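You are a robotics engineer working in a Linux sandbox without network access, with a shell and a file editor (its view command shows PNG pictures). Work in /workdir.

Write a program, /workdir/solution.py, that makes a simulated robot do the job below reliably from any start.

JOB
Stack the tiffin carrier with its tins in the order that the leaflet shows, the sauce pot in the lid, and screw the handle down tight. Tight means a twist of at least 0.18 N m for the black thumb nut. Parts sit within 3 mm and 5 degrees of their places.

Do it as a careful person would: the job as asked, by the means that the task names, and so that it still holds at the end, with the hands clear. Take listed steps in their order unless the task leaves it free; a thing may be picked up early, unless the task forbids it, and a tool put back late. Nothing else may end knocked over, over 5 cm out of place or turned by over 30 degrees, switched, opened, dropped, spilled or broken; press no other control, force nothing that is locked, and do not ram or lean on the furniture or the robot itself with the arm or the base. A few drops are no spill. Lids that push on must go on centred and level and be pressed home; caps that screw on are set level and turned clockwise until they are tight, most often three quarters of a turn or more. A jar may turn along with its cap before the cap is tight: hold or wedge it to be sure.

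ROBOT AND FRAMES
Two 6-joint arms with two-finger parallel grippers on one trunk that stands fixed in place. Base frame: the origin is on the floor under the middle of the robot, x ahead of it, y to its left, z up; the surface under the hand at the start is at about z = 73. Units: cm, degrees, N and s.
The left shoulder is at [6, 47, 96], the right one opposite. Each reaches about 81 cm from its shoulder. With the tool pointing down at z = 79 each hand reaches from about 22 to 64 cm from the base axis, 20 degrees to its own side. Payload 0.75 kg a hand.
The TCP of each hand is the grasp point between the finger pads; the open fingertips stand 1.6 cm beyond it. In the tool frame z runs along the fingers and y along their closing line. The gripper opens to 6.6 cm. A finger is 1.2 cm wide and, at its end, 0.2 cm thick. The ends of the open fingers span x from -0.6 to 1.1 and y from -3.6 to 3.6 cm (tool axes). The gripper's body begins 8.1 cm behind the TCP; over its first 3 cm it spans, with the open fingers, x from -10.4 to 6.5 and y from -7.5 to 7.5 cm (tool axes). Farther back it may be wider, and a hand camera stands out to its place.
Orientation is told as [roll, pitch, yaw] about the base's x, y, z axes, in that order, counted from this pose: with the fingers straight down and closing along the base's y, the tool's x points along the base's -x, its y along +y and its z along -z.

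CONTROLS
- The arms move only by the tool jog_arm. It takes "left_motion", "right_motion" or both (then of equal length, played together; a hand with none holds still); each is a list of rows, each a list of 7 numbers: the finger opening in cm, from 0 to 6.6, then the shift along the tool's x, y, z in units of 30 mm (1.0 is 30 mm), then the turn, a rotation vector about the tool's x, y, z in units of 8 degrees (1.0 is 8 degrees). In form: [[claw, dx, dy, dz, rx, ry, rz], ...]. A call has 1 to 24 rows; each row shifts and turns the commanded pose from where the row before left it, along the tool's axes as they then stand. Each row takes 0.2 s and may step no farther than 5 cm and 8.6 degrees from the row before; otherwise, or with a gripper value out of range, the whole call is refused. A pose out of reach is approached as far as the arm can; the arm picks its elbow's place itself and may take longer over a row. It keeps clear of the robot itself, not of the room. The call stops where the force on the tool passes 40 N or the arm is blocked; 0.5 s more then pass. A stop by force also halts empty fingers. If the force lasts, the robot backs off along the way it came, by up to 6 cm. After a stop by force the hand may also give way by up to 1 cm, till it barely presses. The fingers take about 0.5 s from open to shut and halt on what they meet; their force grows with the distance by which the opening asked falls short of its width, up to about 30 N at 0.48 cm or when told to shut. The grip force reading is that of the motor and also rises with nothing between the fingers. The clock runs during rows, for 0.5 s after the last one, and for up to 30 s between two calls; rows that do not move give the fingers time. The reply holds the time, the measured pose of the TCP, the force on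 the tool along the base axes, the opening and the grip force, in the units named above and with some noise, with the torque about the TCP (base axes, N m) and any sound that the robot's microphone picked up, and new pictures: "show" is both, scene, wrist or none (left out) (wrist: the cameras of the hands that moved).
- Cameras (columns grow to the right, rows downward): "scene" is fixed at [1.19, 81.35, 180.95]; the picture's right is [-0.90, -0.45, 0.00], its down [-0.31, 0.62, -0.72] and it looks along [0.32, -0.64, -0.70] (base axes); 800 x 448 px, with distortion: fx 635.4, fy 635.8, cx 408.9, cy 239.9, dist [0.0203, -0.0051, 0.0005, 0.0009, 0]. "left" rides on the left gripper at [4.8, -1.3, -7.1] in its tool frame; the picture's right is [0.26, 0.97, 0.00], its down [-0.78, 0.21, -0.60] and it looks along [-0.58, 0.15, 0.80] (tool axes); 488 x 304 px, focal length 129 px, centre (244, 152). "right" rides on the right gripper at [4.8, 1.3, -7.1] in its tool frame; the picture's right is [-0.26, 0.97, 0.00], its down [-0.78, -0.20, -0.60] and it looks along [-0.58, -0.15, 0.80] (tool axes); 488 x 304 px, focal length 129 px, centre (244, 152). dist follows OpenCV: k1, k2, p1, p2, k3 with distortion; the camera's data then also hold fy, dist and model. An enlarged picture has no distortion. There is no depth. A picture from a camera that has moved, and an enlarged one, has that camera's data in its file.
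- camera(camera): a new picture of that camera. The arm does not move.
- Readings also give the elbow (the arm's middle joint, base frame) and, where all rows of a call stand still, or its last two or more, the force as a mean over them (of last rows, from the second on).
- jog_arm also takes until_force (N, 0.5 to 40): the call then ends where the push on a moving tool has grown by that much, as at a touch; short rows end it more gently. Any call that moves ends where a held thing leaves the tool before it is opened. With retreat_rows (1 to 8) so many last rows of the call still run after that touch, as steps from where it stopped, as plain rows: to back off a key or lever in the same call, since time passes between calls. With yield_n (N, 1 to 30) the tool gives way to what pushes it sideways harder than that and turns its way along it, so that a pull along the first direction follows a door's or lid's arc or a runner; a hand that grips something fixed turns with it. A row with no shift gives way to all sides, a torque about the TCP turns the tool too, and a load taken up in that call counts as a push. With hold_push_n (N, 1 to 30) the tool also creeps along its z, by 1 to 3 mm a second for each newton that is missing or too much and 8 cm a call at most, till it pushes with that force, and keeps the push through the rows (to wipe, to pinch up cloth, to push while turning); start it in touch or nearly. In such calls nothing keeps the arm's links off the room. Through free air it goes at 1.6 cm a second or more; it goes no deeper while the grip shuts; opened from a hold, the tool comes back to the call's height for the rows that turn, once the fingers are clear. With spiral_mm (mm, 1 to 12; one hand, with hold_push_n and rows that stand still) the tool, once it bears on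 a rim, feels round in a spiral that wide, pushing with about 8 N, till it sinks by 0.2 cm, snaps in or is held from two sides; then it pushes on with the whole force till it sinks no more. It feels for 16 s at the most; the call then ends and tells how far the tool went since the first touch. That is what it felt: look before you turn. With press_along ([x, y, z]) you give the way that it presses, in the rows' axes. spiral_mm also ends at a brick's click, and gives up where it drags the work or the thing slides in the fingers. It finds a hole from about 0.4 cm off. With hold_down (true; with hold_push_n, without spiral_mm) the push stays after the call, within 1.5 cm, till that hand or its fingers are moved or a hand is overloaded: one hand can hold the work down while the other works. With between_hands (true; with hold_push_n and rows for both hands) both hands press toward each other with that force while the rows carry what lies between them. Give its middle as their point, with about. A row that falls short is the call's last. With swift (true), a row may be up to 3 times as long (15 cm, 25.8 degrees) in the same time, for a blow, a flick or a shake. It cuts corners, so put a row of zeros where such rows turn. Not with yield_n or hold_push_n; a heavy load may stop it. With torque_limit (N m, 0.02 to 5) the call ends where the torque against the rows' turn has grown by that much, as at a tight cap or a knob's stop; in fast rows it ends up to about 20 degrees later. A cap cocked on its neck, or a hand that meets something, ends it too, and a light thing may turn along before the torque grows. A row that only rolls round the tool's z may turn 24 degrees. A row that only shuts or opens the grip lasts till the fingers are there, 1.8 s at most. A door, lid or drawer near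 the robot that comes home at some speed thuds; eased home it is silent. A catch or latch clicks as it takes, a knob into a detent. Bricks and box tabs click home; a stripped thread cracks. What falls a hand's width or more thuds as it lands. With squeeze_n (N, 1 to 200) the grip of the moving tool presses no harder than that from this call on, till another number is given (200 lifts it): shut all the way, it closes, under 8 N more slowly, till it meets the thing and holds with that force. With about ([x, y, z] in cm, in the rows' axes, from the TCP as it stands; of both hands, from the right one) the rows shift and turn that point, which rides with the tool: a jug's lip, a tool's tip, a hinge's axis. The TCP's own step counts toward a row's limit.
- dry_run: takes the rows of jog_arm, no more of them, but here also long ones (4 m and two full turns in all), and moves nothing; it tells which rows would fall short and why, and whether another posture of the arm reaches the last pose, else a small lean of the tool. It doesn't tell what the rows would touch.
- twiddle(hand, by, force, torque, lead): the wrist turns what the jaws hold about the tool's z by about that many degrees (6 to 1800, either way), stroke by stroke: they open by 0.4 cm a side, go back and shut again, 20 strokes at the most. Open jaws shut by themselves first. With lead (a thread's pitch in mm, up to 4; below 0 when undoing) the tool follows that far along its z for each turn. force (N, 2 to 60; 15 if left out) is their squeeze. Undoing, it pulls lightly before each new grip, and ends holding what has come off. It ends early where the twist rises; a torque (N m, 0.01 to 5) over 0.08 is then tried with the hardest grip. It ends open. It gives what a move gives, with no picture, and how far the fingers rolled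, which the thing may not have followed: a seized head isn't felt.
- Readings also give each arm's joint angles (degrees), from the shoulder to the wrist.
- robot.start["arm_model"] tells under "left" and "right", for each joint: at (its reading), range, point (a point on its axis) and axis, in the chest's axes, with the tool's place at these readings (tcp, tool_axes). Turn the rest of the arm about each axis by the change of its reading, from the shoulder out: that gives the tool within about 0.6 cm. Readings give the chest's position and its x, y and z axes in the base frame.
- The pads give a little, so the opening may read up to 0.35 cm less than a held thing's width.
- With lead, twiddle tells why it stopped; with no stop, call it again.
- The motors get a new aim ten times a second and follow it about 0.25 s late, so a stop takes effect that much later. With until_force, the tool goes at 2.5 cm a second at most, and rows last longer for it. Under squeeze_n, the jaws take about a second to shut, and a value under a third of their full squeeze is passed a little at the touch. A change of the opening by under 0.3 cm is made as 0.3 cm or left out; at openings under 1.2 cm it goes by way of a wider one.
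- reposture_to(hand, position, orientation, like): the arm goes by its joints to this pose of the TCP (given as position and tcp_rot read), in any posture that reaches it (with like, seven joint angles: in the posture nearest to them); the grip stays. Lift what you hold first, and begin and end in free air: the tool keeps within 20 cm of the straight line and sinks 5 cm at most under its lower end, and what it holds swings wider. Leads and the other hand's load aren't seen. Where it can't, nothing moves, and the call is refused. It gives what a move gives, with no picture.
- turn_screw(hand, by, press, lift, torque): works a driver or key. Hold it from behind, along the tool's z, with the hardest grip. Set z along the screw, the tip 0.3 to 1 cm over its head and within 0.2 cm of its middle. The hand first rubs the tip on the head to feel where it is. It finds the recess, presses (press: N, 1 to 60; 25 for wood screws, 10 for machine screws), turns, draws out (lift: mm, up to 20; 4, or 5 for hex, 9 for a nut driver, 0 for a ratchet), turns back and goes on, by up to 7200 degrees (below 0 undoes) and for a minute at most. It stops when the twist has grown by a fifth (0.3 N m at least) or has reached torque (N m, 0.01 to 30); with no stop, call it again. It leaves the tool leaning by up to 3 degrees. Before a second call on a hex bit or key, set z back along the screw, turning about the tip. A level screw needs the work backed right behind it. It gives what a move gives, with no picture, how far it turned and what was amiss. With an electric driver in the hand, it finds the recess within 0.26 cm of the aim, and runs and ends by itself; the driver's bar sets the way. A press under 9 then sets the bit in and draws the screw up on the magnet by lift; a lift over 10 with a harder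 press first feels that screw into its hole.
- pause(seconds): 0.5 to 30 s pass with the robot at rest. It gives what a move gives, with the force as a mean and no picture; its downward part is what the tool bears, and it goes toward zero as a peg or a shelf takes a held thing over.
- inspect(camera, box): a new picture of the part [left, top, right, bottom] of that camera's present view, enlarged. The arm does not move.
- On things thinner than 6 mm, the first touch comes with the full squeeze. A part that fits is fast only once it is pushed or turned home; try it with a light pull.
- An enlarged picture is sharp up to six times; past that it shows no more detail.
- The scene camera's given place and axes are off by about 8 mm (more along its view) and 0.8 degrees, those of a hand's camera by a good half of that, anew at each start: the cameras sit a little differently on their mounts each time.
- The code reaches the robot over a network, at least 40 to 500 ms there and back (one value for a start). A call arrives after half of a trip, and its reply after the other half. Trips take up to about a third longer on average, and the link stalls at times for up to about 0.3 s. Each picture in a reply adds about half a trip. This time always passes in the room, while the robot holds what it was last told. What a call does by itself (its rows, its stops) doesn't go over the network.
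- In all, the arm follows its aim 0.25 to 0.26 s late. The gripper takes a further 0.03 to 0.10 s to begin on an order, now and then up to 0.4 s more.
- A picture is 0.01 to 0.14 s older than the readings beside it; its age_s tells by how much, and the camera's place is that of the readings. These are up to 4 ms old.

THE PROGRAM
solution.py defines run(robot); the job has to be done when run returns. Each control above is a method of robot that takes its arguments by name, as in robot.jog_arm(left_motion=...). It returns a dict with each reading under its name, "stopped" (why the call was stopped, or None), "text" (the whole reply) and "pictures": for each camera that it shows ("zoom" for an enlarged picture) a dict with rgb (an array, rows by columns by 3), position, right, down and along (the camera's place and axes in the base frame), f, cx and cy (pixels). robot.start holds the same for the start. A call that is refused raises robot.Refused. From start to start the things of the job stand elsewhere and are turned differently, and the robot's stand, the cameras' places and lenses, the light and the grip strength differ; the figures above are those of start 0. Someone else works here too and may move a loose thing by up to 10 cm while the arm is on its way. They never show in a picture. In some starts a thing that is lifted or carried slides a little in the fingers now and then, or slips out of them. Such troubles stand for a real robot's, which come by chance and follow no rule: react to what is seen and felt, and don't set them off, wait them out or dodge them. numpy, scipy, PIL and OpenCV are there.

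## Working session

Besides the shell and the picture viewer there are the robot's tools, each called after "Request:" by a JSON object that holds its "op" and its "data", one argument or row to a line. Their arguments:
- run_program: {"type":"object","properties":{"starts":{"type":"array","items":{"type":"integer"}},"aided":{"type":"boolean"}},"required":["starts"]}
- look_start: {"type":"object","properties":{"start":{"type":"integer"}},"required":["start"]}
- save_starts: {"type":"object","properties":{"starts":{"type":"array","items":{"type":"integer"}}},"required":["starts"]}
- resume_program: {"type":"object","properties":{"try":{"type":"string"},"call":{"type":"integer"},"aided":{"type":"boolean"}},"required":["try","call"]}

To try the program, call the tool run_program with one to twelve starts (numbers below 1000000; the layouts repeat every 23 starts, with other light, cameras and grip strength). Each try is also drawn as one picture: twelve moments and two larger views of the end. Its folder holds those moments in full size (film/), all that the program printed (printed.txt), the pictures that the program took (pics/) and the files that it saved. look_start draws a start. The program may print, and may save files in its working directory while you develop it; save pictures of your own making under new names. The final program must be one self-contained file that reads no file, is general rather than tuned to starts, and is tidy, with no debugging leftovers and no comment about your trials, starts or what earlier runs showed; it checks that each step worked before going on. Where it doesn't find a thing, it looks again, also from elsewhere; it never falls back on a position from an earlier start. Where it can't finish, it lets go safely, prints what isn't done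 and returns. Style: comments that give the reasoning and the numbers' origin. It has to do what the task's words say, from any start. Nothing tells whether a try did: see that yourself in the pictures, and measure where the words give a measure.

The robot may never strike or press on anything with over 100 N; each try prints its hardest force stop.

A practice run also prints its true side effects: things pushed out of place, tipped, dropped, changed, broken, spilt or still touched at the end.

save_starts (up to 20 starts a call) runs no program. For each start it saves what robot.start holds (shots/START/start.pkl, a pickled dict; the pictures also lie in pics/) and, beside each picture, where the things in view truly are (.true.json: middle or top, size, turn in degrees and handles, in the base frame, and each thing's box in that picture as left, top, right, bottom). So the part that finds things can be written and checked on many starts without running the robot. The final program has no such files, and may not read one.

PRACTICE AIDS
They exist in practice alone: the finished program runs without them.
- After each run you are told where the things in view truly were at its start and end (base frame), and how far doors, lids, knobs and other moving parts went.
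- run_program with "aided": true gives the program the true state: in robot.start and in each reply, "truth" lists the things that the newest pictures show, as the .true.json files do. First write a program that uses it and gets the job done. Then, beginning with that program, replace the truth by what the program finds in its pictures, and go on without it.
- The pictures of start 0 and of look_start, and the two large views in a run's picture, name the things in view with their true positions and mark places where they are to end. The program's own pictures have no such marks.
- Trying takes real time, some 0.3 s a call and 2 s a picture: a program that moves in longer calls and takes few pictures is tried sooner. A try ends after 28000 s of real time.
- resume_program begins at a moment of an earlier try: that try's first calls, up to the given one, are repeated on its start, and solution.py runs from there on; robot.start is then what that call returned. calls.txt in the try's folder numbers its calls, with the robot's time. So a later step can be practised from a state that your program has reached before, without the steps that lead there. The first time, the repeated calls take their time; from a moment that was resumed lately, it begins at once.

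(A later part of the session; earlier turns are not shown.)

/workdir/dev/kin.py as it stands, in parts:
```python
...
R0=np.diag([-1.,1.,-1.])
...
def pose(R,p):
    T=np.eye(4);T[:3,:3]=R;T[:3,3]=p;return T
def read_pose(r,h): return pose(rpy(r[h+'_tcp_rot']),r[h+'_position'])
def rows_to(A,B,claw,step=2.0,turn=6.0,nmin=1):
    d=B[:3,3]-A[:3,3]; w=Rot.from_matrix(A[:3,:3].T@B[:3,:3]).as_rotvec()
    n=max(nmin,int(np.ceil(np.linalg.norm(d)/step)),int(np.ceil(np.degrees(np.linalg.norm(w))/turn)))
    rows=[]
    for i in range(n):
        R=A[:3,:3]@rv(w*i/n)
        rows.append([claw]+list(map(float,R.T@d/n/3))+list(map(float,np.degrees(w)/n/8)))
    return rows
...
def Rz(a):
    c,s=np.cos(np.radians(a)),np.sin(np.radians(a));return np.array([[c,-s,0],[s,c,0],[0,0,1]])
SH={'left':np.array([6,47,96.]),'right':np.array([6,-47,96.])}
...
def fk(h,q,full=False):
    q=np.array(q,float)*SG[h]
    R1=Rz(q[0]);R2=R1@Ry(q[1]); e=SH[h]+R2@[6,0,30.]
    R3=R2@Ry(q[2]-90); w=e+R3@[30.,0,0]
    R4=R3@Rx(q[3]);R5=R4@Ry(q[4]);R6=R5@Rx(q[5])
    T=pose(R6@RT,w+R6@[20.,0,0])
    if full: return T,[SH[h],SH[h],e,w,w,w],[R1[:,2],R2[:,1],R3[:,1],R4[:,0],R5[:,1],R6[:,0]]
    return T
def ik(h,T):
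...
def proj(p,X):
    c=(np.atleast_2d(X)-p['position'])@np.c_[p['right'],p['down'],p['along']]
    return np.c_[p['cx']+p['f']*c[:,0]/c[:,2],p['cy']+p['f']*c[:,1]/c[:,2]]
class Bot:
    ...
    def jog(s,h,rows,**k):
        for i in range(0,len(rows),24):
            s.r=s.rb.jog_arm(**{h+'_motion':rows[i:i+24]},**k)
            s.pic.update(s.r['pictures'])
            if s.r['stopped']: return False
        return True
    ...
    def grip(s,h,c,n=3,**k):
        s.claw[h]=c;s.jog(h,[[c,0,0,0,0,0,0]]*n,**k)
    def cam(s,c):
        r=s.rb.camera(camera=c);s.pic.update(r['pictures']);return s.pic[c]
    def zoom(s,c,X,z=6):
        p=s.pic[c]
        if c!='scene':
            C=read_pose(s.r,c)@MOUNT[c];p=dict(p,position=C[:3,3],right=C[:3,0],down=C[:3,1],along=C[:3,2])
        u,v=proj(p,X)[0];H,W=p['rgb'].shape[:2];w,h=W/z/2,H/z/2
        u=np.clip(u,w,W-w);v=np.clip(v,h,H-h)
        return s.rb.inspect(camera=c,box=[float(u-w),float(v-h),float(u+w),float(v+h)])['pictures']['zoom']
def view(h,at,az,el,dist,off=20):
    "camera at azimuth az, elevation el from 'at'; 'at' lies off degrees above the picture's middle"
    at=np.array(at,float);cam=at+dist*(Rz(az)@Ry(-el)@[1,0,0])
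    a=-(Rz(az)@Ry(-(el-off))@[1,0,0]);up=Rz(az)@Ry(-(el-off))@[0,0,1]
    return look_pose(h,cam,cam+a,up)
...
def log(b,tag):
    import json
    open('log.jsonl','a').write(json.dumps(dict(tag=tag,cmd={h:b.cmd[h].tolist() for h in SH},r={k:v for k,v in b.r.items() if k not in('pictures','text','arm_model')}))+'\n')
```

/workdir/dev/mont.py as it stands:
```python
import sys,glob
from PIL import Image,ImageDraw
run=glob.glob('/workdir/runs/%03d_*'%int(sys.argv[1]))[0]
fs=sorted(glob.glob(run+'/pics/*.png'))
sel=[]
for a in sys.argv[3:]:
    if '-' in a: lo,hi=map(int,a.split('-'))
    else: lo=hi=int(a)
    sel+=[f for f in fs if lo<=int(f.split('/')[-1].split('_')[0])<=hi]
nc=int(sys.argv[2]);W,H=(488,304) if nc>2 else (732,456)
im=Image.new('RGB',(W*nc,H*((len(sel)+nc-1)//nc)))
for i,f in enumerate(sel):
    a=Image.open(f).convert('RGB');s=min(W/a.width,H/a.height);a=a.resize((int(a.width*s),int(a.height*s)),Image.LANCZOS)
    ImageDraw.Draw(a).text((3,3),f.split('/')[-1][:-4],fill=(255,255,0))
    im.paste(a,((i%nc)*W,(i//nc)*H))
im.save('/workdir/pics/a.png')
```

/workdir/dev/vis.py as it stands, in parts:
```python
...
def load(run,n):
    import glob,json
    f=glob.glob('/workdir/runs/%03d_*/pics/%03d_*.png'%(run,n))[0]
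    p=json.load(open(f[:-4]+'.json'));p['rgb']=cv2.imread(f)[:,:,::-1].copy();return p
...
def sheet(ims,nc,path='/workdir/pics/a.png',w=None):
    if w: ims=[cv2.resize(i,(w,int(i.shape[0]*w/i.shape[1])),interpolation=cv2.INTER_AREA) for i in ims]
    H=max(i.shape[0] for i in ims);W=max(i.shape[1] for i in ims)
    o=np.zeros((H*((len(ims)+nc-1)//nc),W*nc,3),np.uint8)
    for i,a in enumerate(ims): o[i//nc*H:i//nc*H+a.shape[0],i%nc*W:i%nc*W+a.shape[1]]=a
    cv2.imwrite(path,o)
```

View /workdir/pics/a.png

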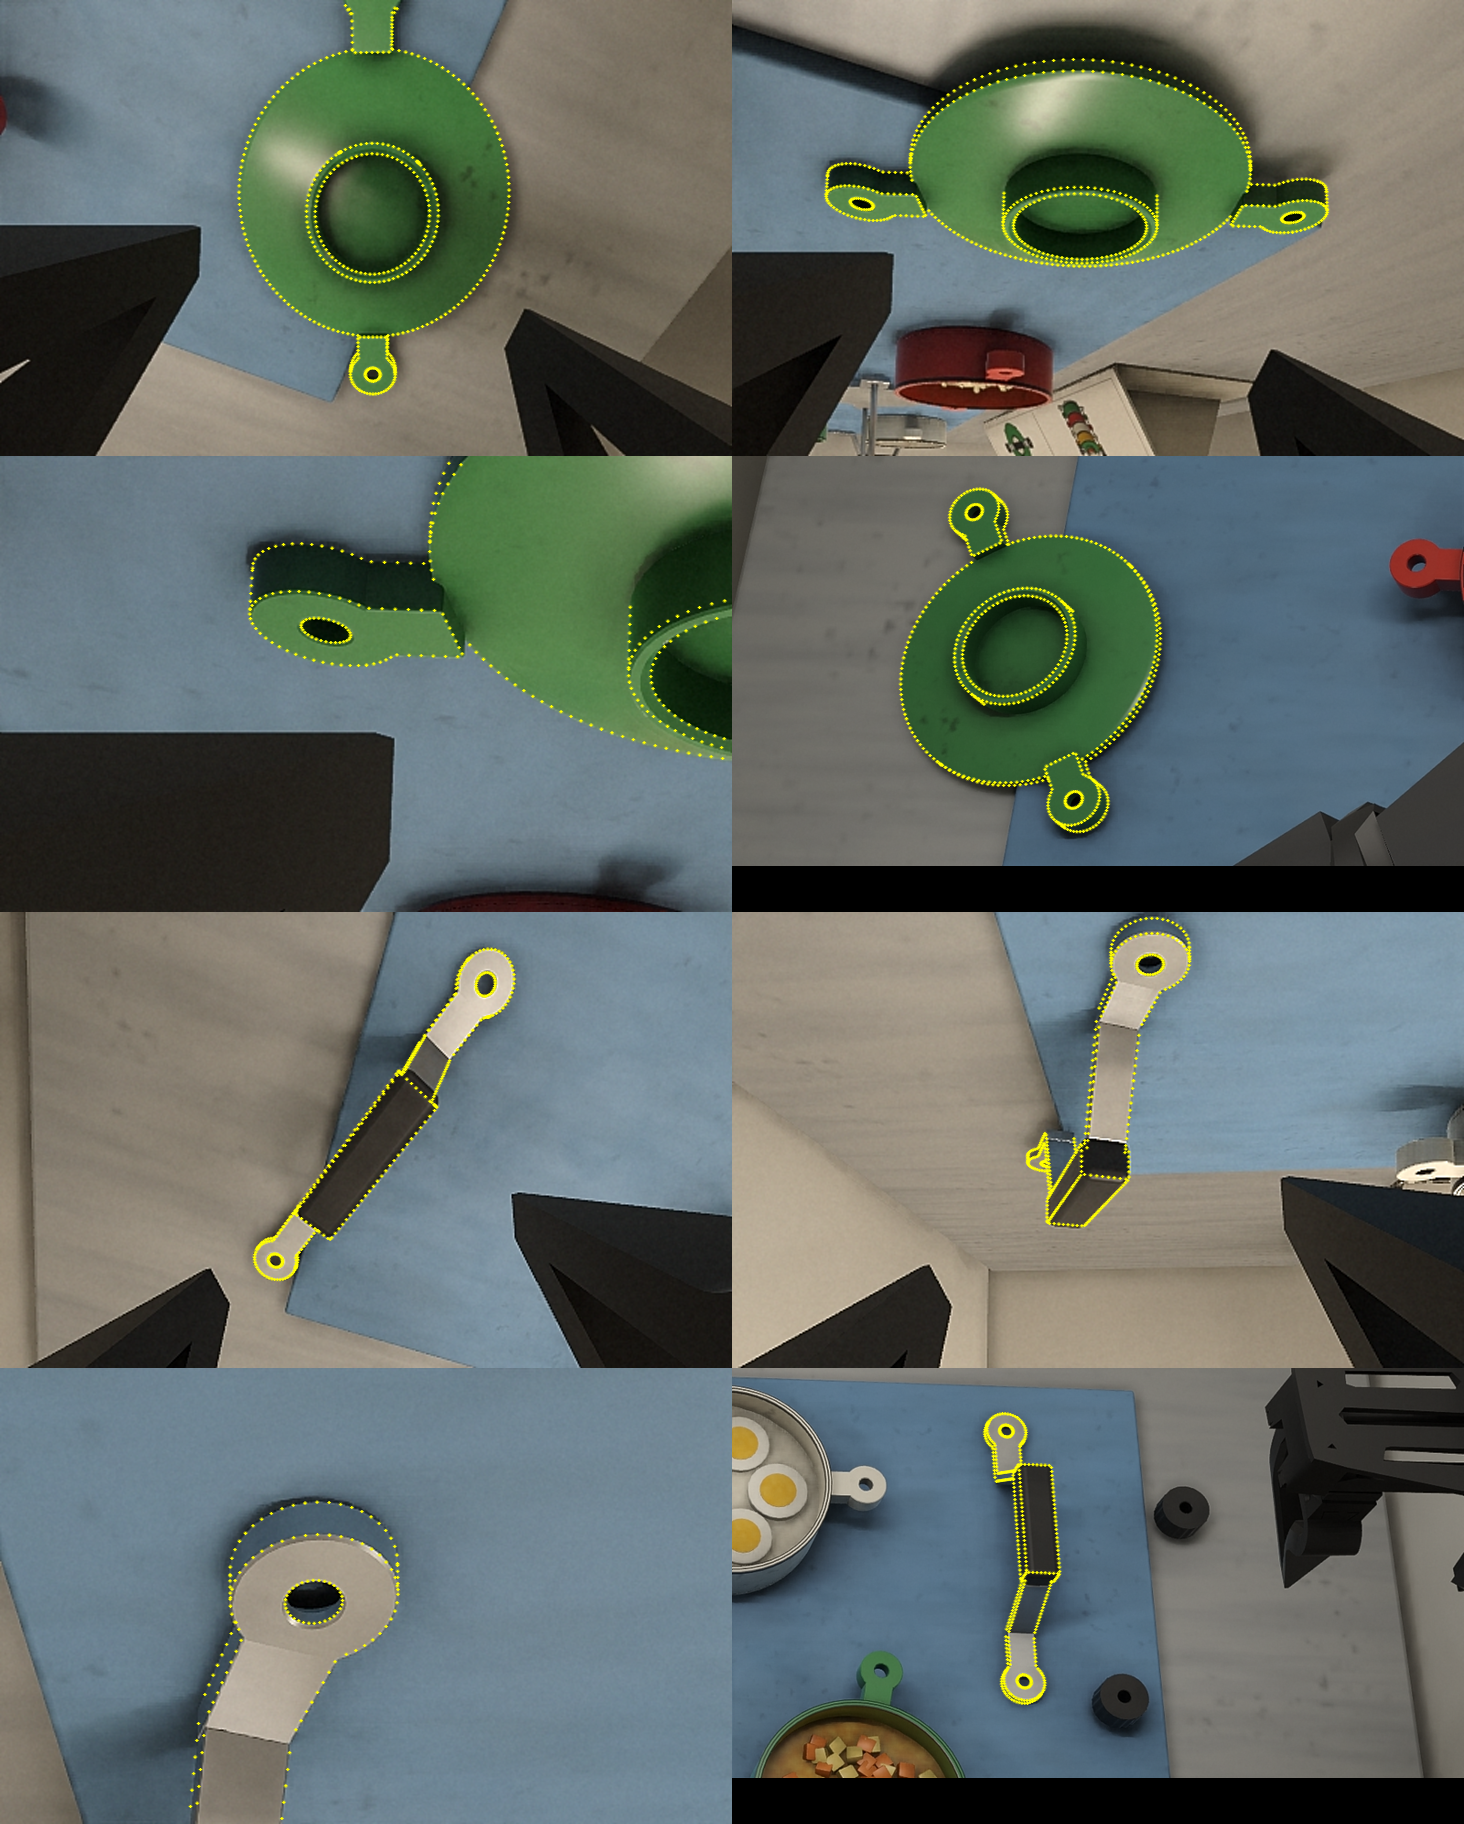

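View /workdir/pics/b.png

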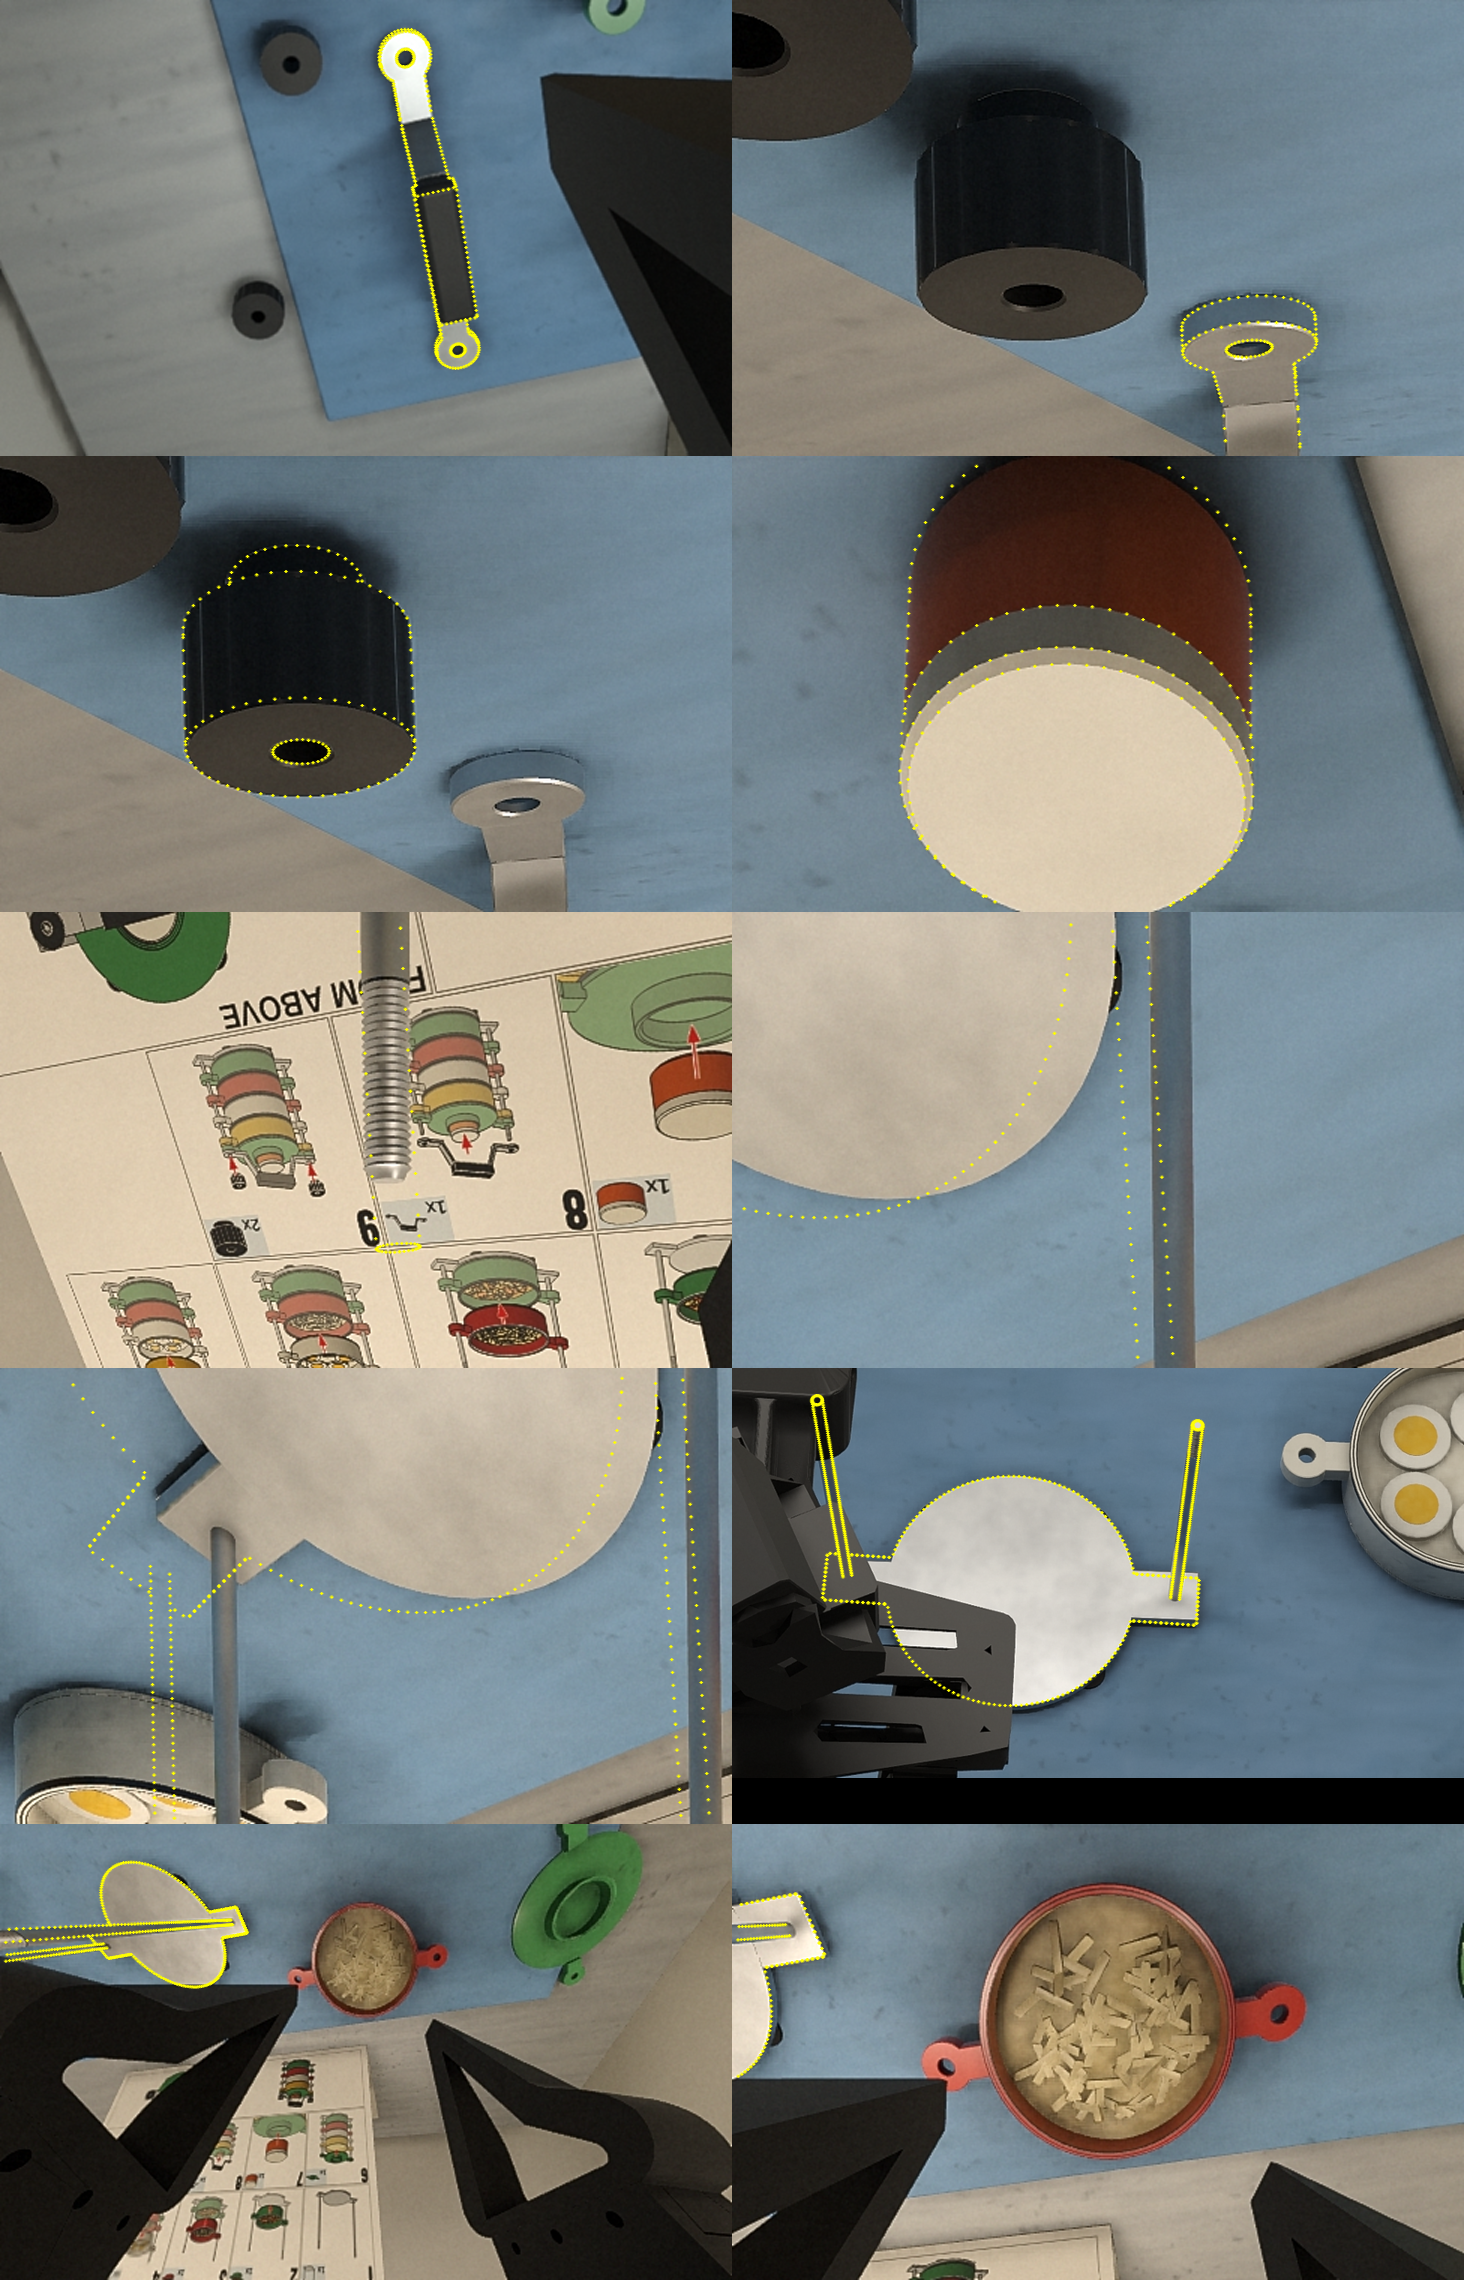

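```bash
cd /workdir; cat >> dev/kin.py <<'E'
LO=np.array([-170,-100,16,-168,12,-168.]);HI=np.array([170,66,172,168,102,168.])
def okq(q): return q is not None and (q>LO).all() and (q<HI).all()
BALLS=np.array([[.25,3.3,1,.8],[.25,-3.3,1,.8],[.3,4.3,-2.5,1.8],[.3,-4.3,-2.5,1.8],[0,5,-6,2.3],[0,-5,-6,2.3],[0,5,-9.6,4],[0,-5,-9.6,4],[0,0,-9.6,4],[4.8,0,-8,2.6],[-8.2,0,-10.5,3.3],[0,0,-14,4],[0,0,-19,4]])
def freeq(h,q,rods):
    T=fk(h,q);P=BALLS[:,:3]@T[:3,:3].T+T[:3,3];r=BALLS[:,3]
    if (P[:,2]-r<79.5).any() or (P[:,0]+r>66).any() or ((P[:,0]-r<24)&(P[:,2]-r<86)).any() or (np.abs(P[:,1])+r>56).any(): return False
    for c in rods:
        if ((np.hypot(P[:,0]-c[0],P[:,1]-c[1])<r+2.5)&(P[:,2]-r<94.5)).any(): return False
    return True
def jpath(h,q0,q1):
    n=1
    while True:
        Q=[q0+(q1-q0)*i/n for i in range(n+1)];Ts=[fk(h,q) for q in Q]
        if all(len(rows_to(a,b,0,3.0,7.5))==1 for a,b in zip(Ts,Ts[1:])): return Q,Ts
        n+=1+n//6
def jgo(b,h,q1,rods=None,**k):
    q0=ik(h,b.cmd[h]);Q,Ts=jpath(h,q0,q1)
    if rods is not None and not all(freeq(h,q,rods) for q in Q[1:]): return False
    b.jog(h,[rows_to(a,c,b.claw[h],3.,7.5)[0] for a,c in zip(Ts,Ts[1:])],**k);b.cmd[h]=Ts[-1]
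    e=np.linalg.norm(read_pose(b.r,h)[:3,3]-b.cmd[h][:3,3])
    if e>1.5 or b.r['stopped'] or 'short' in b.r['text']:
        print('OFF',e,q0,q1,b.r['text']);raise SystemExit
    return True
E
cat dev/kin.py > solution.py; cat >> solution.py <<'E'
def run(robot):
    np.set_printoptions(precision=2,suppress=True)
    b=Bot(robot);rng=np.random.default_rng(1)
    F=[t for t in robot.start['truth'] if 'frame' in t['name']][0]['centre']
    rods=[[F[0],F[1]+7.4],[F[0],F[1]-7.4]]
    home={'left':ik('left',pose(R0,[32,38,102])),'right':ik('right',pose(R0,[32,-40,102]))}
    jgo(b,'left',ik('left',pose(R0,[33,10,101])))
    for h in SH: jgo(b,h,home[h])
    for h in ('right','left'):
        n=0;s=1 if h=='left' else -1
        while n<22:
            at=np.array([F[0]-2+rng.uniform(-8,8),F[1]+s*rng.uniform(0,24),76])
            T=view(h,at,rng.uniform(0,360),rng.uniform(35,88),rng.uniform(18,32),22)
            T=T@pose(Rz(rng.uniform(-20,20)),[0,0,0]);q=ik(h,T)
            if not okq(q) or T[2,2]>-0.55 or not jgo(b,h,q,rods): continue
            b.r=robot.pause(seconds=0.6);p=b.cam(h);log(b,'cal');n+=1
        for z in (104,):
            T=b.cmd[h].copy()
            while not jgo(b,h,home[h],rods):
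                q=ik(h,b.cmd[h])+rng.normal(0,10,6)
                if okq(q): jgo(b,h,q,rods)
    # friction loops
    h='right';q0=ik(h,view(h,[F[0],F[1]-7.4,80],200,70,22,15));jgo(b,h,ik(h,pose(R0,[42,-25,102])));jgo(b,h,q0)
    for j in range(6):
        q=q0.copy();st=0.1 if j<3 else 0.15
        for k,sg in enumerate([1]*10+[-1]*20+[1]*10):
            q[j]+=sg*st;jgo(b,h,q);log(b,'fr%d'%j)
            if k in (4,9,14,19,29,34,39) : b.zoom(h,[F[0],F[1]-7.4,74.6],5);log(b,'z%d'%j)
    jgo(b,h,ik(h,pose(R0,[42,-25,102])))
    jgo(b,h,ik(h,pose(R0,[32,-20,96])))
    T=view('left',[32,-20,102],100,8,30,0);print(ik('left',T))
    jgo(b,'left',ik('left',pose(R0,[30,10,100])));jgo(b,'left',ik('left',view('left',[32,-20,104],105,12,32,-5)))
    for yaw,c in ((0,6.6),(90,6.6),(90,0),(0,0)):
        b.claw[h]=c;jgo(b,h,ik(h,pose(Rz(yaw)@R0,[32,-20,96])));b.grip(h,c);b.zoom('left',[32,-20,103],2.4);b.zoom('left',[32,-20,97.5],6);log(b,'shape')
E
```

```text
(no output)
```

Request:
{"op": "run_program", "data": {
  "starts": [5],
  "aided": true
}}

```text
start 5: the program ran to its end; ended at 472 s after 446 calls; force stops 0; side effects: none; picture: runs/007_start5/film.png
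truly, at the start (base frame, cm): green enamel tin middle [38.0, -26.8, 75.6], turned -90.0 degrees; red enamel tin middle [53.5, 14.2, 75.6], turned -90.0 degrees; white enamel tin middle [53.5, -26.8, 75.6], turned -90.0 degrees; yellow enamel tin middle [32.9, 17.9, 75.6], turned 98.0 degrees; carrier lid middle [51.8, 36.0, 74.6], turned -157.0 degrees; orange sauce pot middle [37.8, 34.1, 75.1], turned -163.0 degrees; carrier handle middle [51.4, -48.8, 76.4], turned -21.0 degrees; black thumb nut middle [37.8, -45.9, 74.8], turned 65.0 degrees; black thumb nut middle [32.9, -45.1, 74.8], turned -177.0 degrees; carrier frame middle [47.5, -6.3, 83.0], turned -90.0 degrees; blue prep board middle [44.5, -6.3, 73.4], turned -90.0 degrees; tiffin leaflet middle [74.8, -8.6, 86.3], turned -91.0 degrees
truly, at the end (base frame, cm): green enamel tin middle [38.0, -26.8, 75.6], turned -90.0 degrees; red enamel tin middle [53.5, 14.2, 75.6], turned -90.0 degrees; white enamel tin middle [53.5, -26.8, 75.6], turned -90.0 degrees; yellow enamel tin middle [32.9, 17.9, 75.6], turned 98.0 degrees; carrier lid middle [51.8, 36.0, 74.6], turned -157.0 degrees; orange sauce pot middle [37.8, 34.1, 75.1], turned -163.0 degrees; carrier handle middle [51.4, -48.8, 76.4], turned -21.0 degrees; black thumb nut middle [37.8, -45.9, 74.8], turned 65.0 degrees; black thumb nut middle [32.9, -45.1, 74.8], turned -177.0 degrees; blue prep board middle [44.5, -6.3, 73.4], turned -90.0 degrees; carrier frame middle [47.5, -6.3, 83.0], turned -90.0 degrees
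[ 58.27   4.92  97.76  25.94  37.1  -51.8 ]
```

```bash
cd /workdir; ls runs/007_start5/pics/*.png | tail -9; cat > dev/fr.py <<'E'
from vis import *
import json
L=[json.loads(l) for l in open('/workdir/runs/007_start5/log.jsonl')]
try:
    import matplotlib;print('mpl')
except Exception as e: print(e)
ims=[]
for j in range(6):
    R=[l for l in L if l['tag']=='fr%d'%j]
    qc=np.array([ik('right',np.array(l['cmd']['right'])) for l in R]);q=np.array([ik('right',read_pose(l['r'],'right')) for l in R])
    im=np.full((400,500,3),255,np.uint8)
    cols=[(255,0,0),(0,160,0),(0,0,255),(200,200,0),(200,0,200),(0,150,255)]
    def pl(y,c,t=1): cv2.polylines(im,[np.c_[10+12*np.arange(len(y)),200-y*110].astype(np.int32)],False,c,t)
    for g in np.arange(-1.5,1.6,.5): pl(np.full(40,g),(225,225,225))
    pl(qc[:,j]-qc[-1,j],(0,0,0))
    for k in range(6): pl(q[:,k]-qc[-1,k],cols[k],2 if k==j else 1)
    ims.append(im)
sheet(ims,3)
E
cd dev; python3 fr.py
```

```text
runs/007_start5/pics/468_zoom.png
runs/007_start5/pics/476_zoom.png
runs/007_start5/pics/477_zoom.png
runs/007_start5/pics/480_zoom.png
runs/007_start5/pics/481_zoom.png
runs/007_start5/pics/484_zoom.png
runs/007_start5/pics/485_zoom.png
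runs/007_start5/pics/488_zoom.png
runs/007_start5/pics/489_zoom.png
No module named 'matplotlib'
```

View /workdir/pics/a.png

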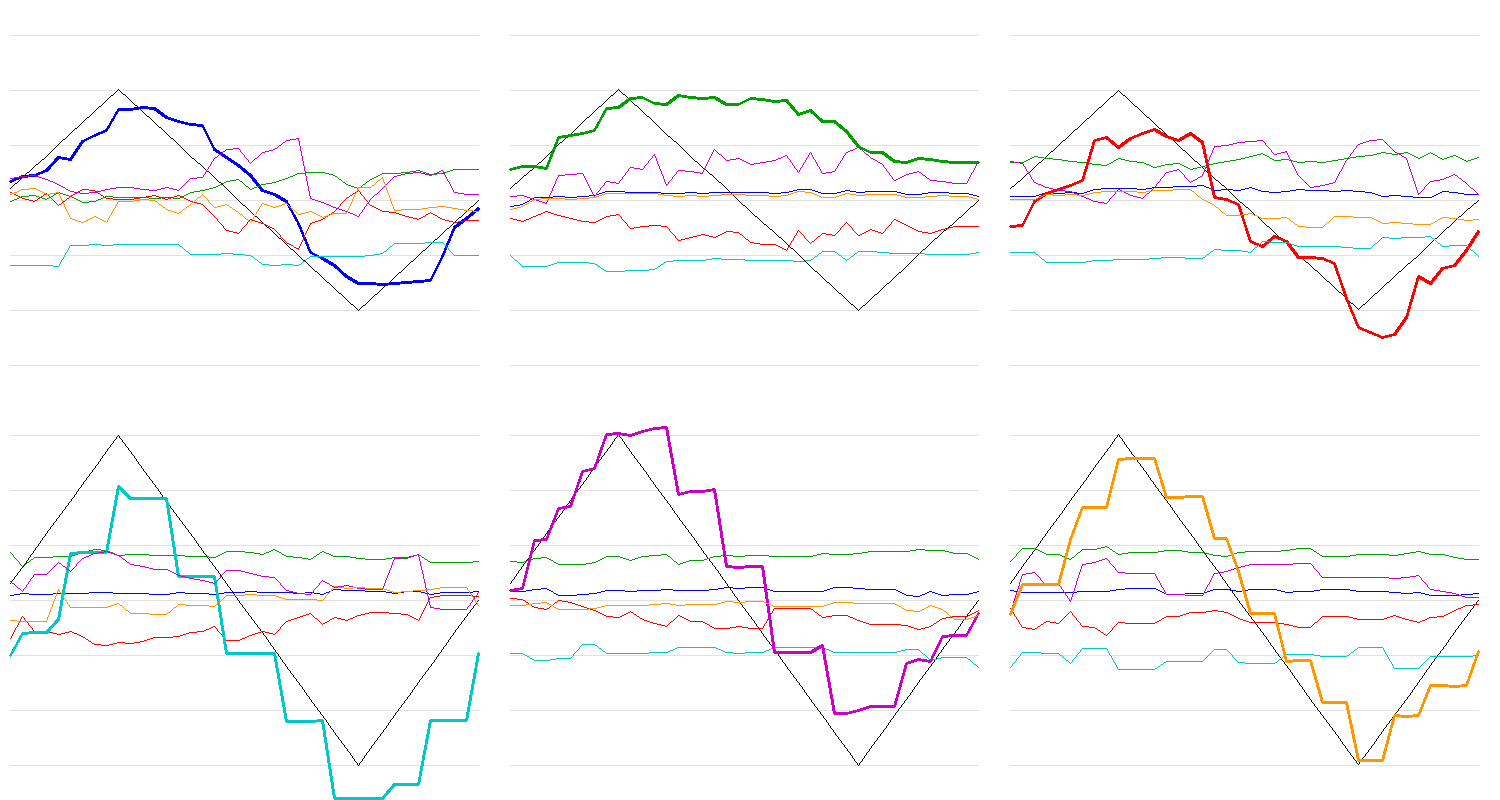

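```bash
cd /workdir/dev; cat > bl.py <<'E'
from vis import *
import json,glob
np.set_printoptions(precision=3,suppress=True,linewidth=200)
fs=sorted(glob.glob('/workdir/runs/007_start5/pics/*zoom.png'))[:42]
ps=[load(7,int(f.split('/')[-1][:3])) for f in fs]
X=np.array([47.5,-13.7,74.6])
g0=cv2.cvtColor(ps[0]['rgb'],cv2.COLOR_RGB2GRAY)
u0=proj(ps[0],X)[0];print(u0)
pt=cv2.goodFeaturesToTrack(g0,1,0.01,10,blockSize=9)[0]
print(pt)
p=ps[0];ray=(pt[0,0]-p['cx'])/p['f']*np.array(p['right'])+(pt[0,1]-p['cy'])/p['f']*np.array(p['down'])+p['along'];X=p['position']+ray*(74.6-p['position'][2])/ray[2]
for i,p in enumerate(ps):
    g=cv2.cvtColor(p['rgb'],cv2.COLOR_RGB2GRAY);pr=proj(p,X).astype(np.float32)
    q,_,_=cv2.calcOpticalFlowPyrLK(g0,g,pt[None],pr[None].copy(),winSize=(31,31),flags=cv2.OPTFLOW_USE_INITIAL_FLOW)
    d=np.linalg.norm(X-p['position'])
    print(i//7,(0.5,1,0.5,0,-1,-.5,0)[i%7],(q[0,0]-pr[0])/p['f']*d,end=' | ' if i%7<6 else '\n')
E
python3 bl.py; python3 mont.py 7 3 476-490
```

```text
[244.019 152.809]
[[439. 196.]]
0 0.5 [-0.    -0.004] | 0 1 [ 0.626 -0.274] | 0 0.5 [ 0.472 -0.212] | 0 0 [ 0.005 -0.074] | 0 -1 [-1.193  0.556] | 0 -0.5 [-1.087  0.318] | 0 0 [-0.419  0.193]
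1 0.5 [-0.507 -0.207] | 1 1 [-0.588 -0.359] | 1 0.5 [-0.516 -0.287] | 1 0 [-0.502 -0.41 ] | 1 -1 [-0.368 -0.182] | 1 -0.5 [-0.271  0.03 ] | 1 0 [-0.301 -0.043]
2 0.5 [-0.441 -0.214] | 2 1 [-0.485 -0.603] | 2 0.5 [-0.492 -0.777] | 2 0 [-0.339 -0.408] | 2 -1 [0.008 0.636] | 2 -0.5 [-0.07   0.504] | 2 0 [-0.208  0.093]
3 0.5 [-0.134 -0.041] | 3 1 [ 0.828 -0.332] | 3 0.5 [ 0.228 -0.021] | 3 0 [-0.272  0.038] | 3 -1 [-1.309  0.197] | 3 -0.5 [-1.232 -0.014] | 3 0 [-0.287 -0.142]
4 0.5 [-0.516 -0.639] | 4 1 [-0.511 -0.999] | 4 0.5 [-0.357 -0.578] | 4 0 [-0.298 -0.069] | 4 -1 [-0.112  0.778] | 4 -0.5 [-0.197  0.541] | 4 0 [-0.367  0.131]
5 0.5 [-0.317 -0.001] | 5 1 [-0.571  0.122] | 5 0.5 [-0.486  0.126] | 5 0 [-0.475 -0.077] | 5 -1 [-0.132 -0.333] | 5 -0.5 [-0.277 -0.215] | 5 0 [-0.272 -0.097]
```

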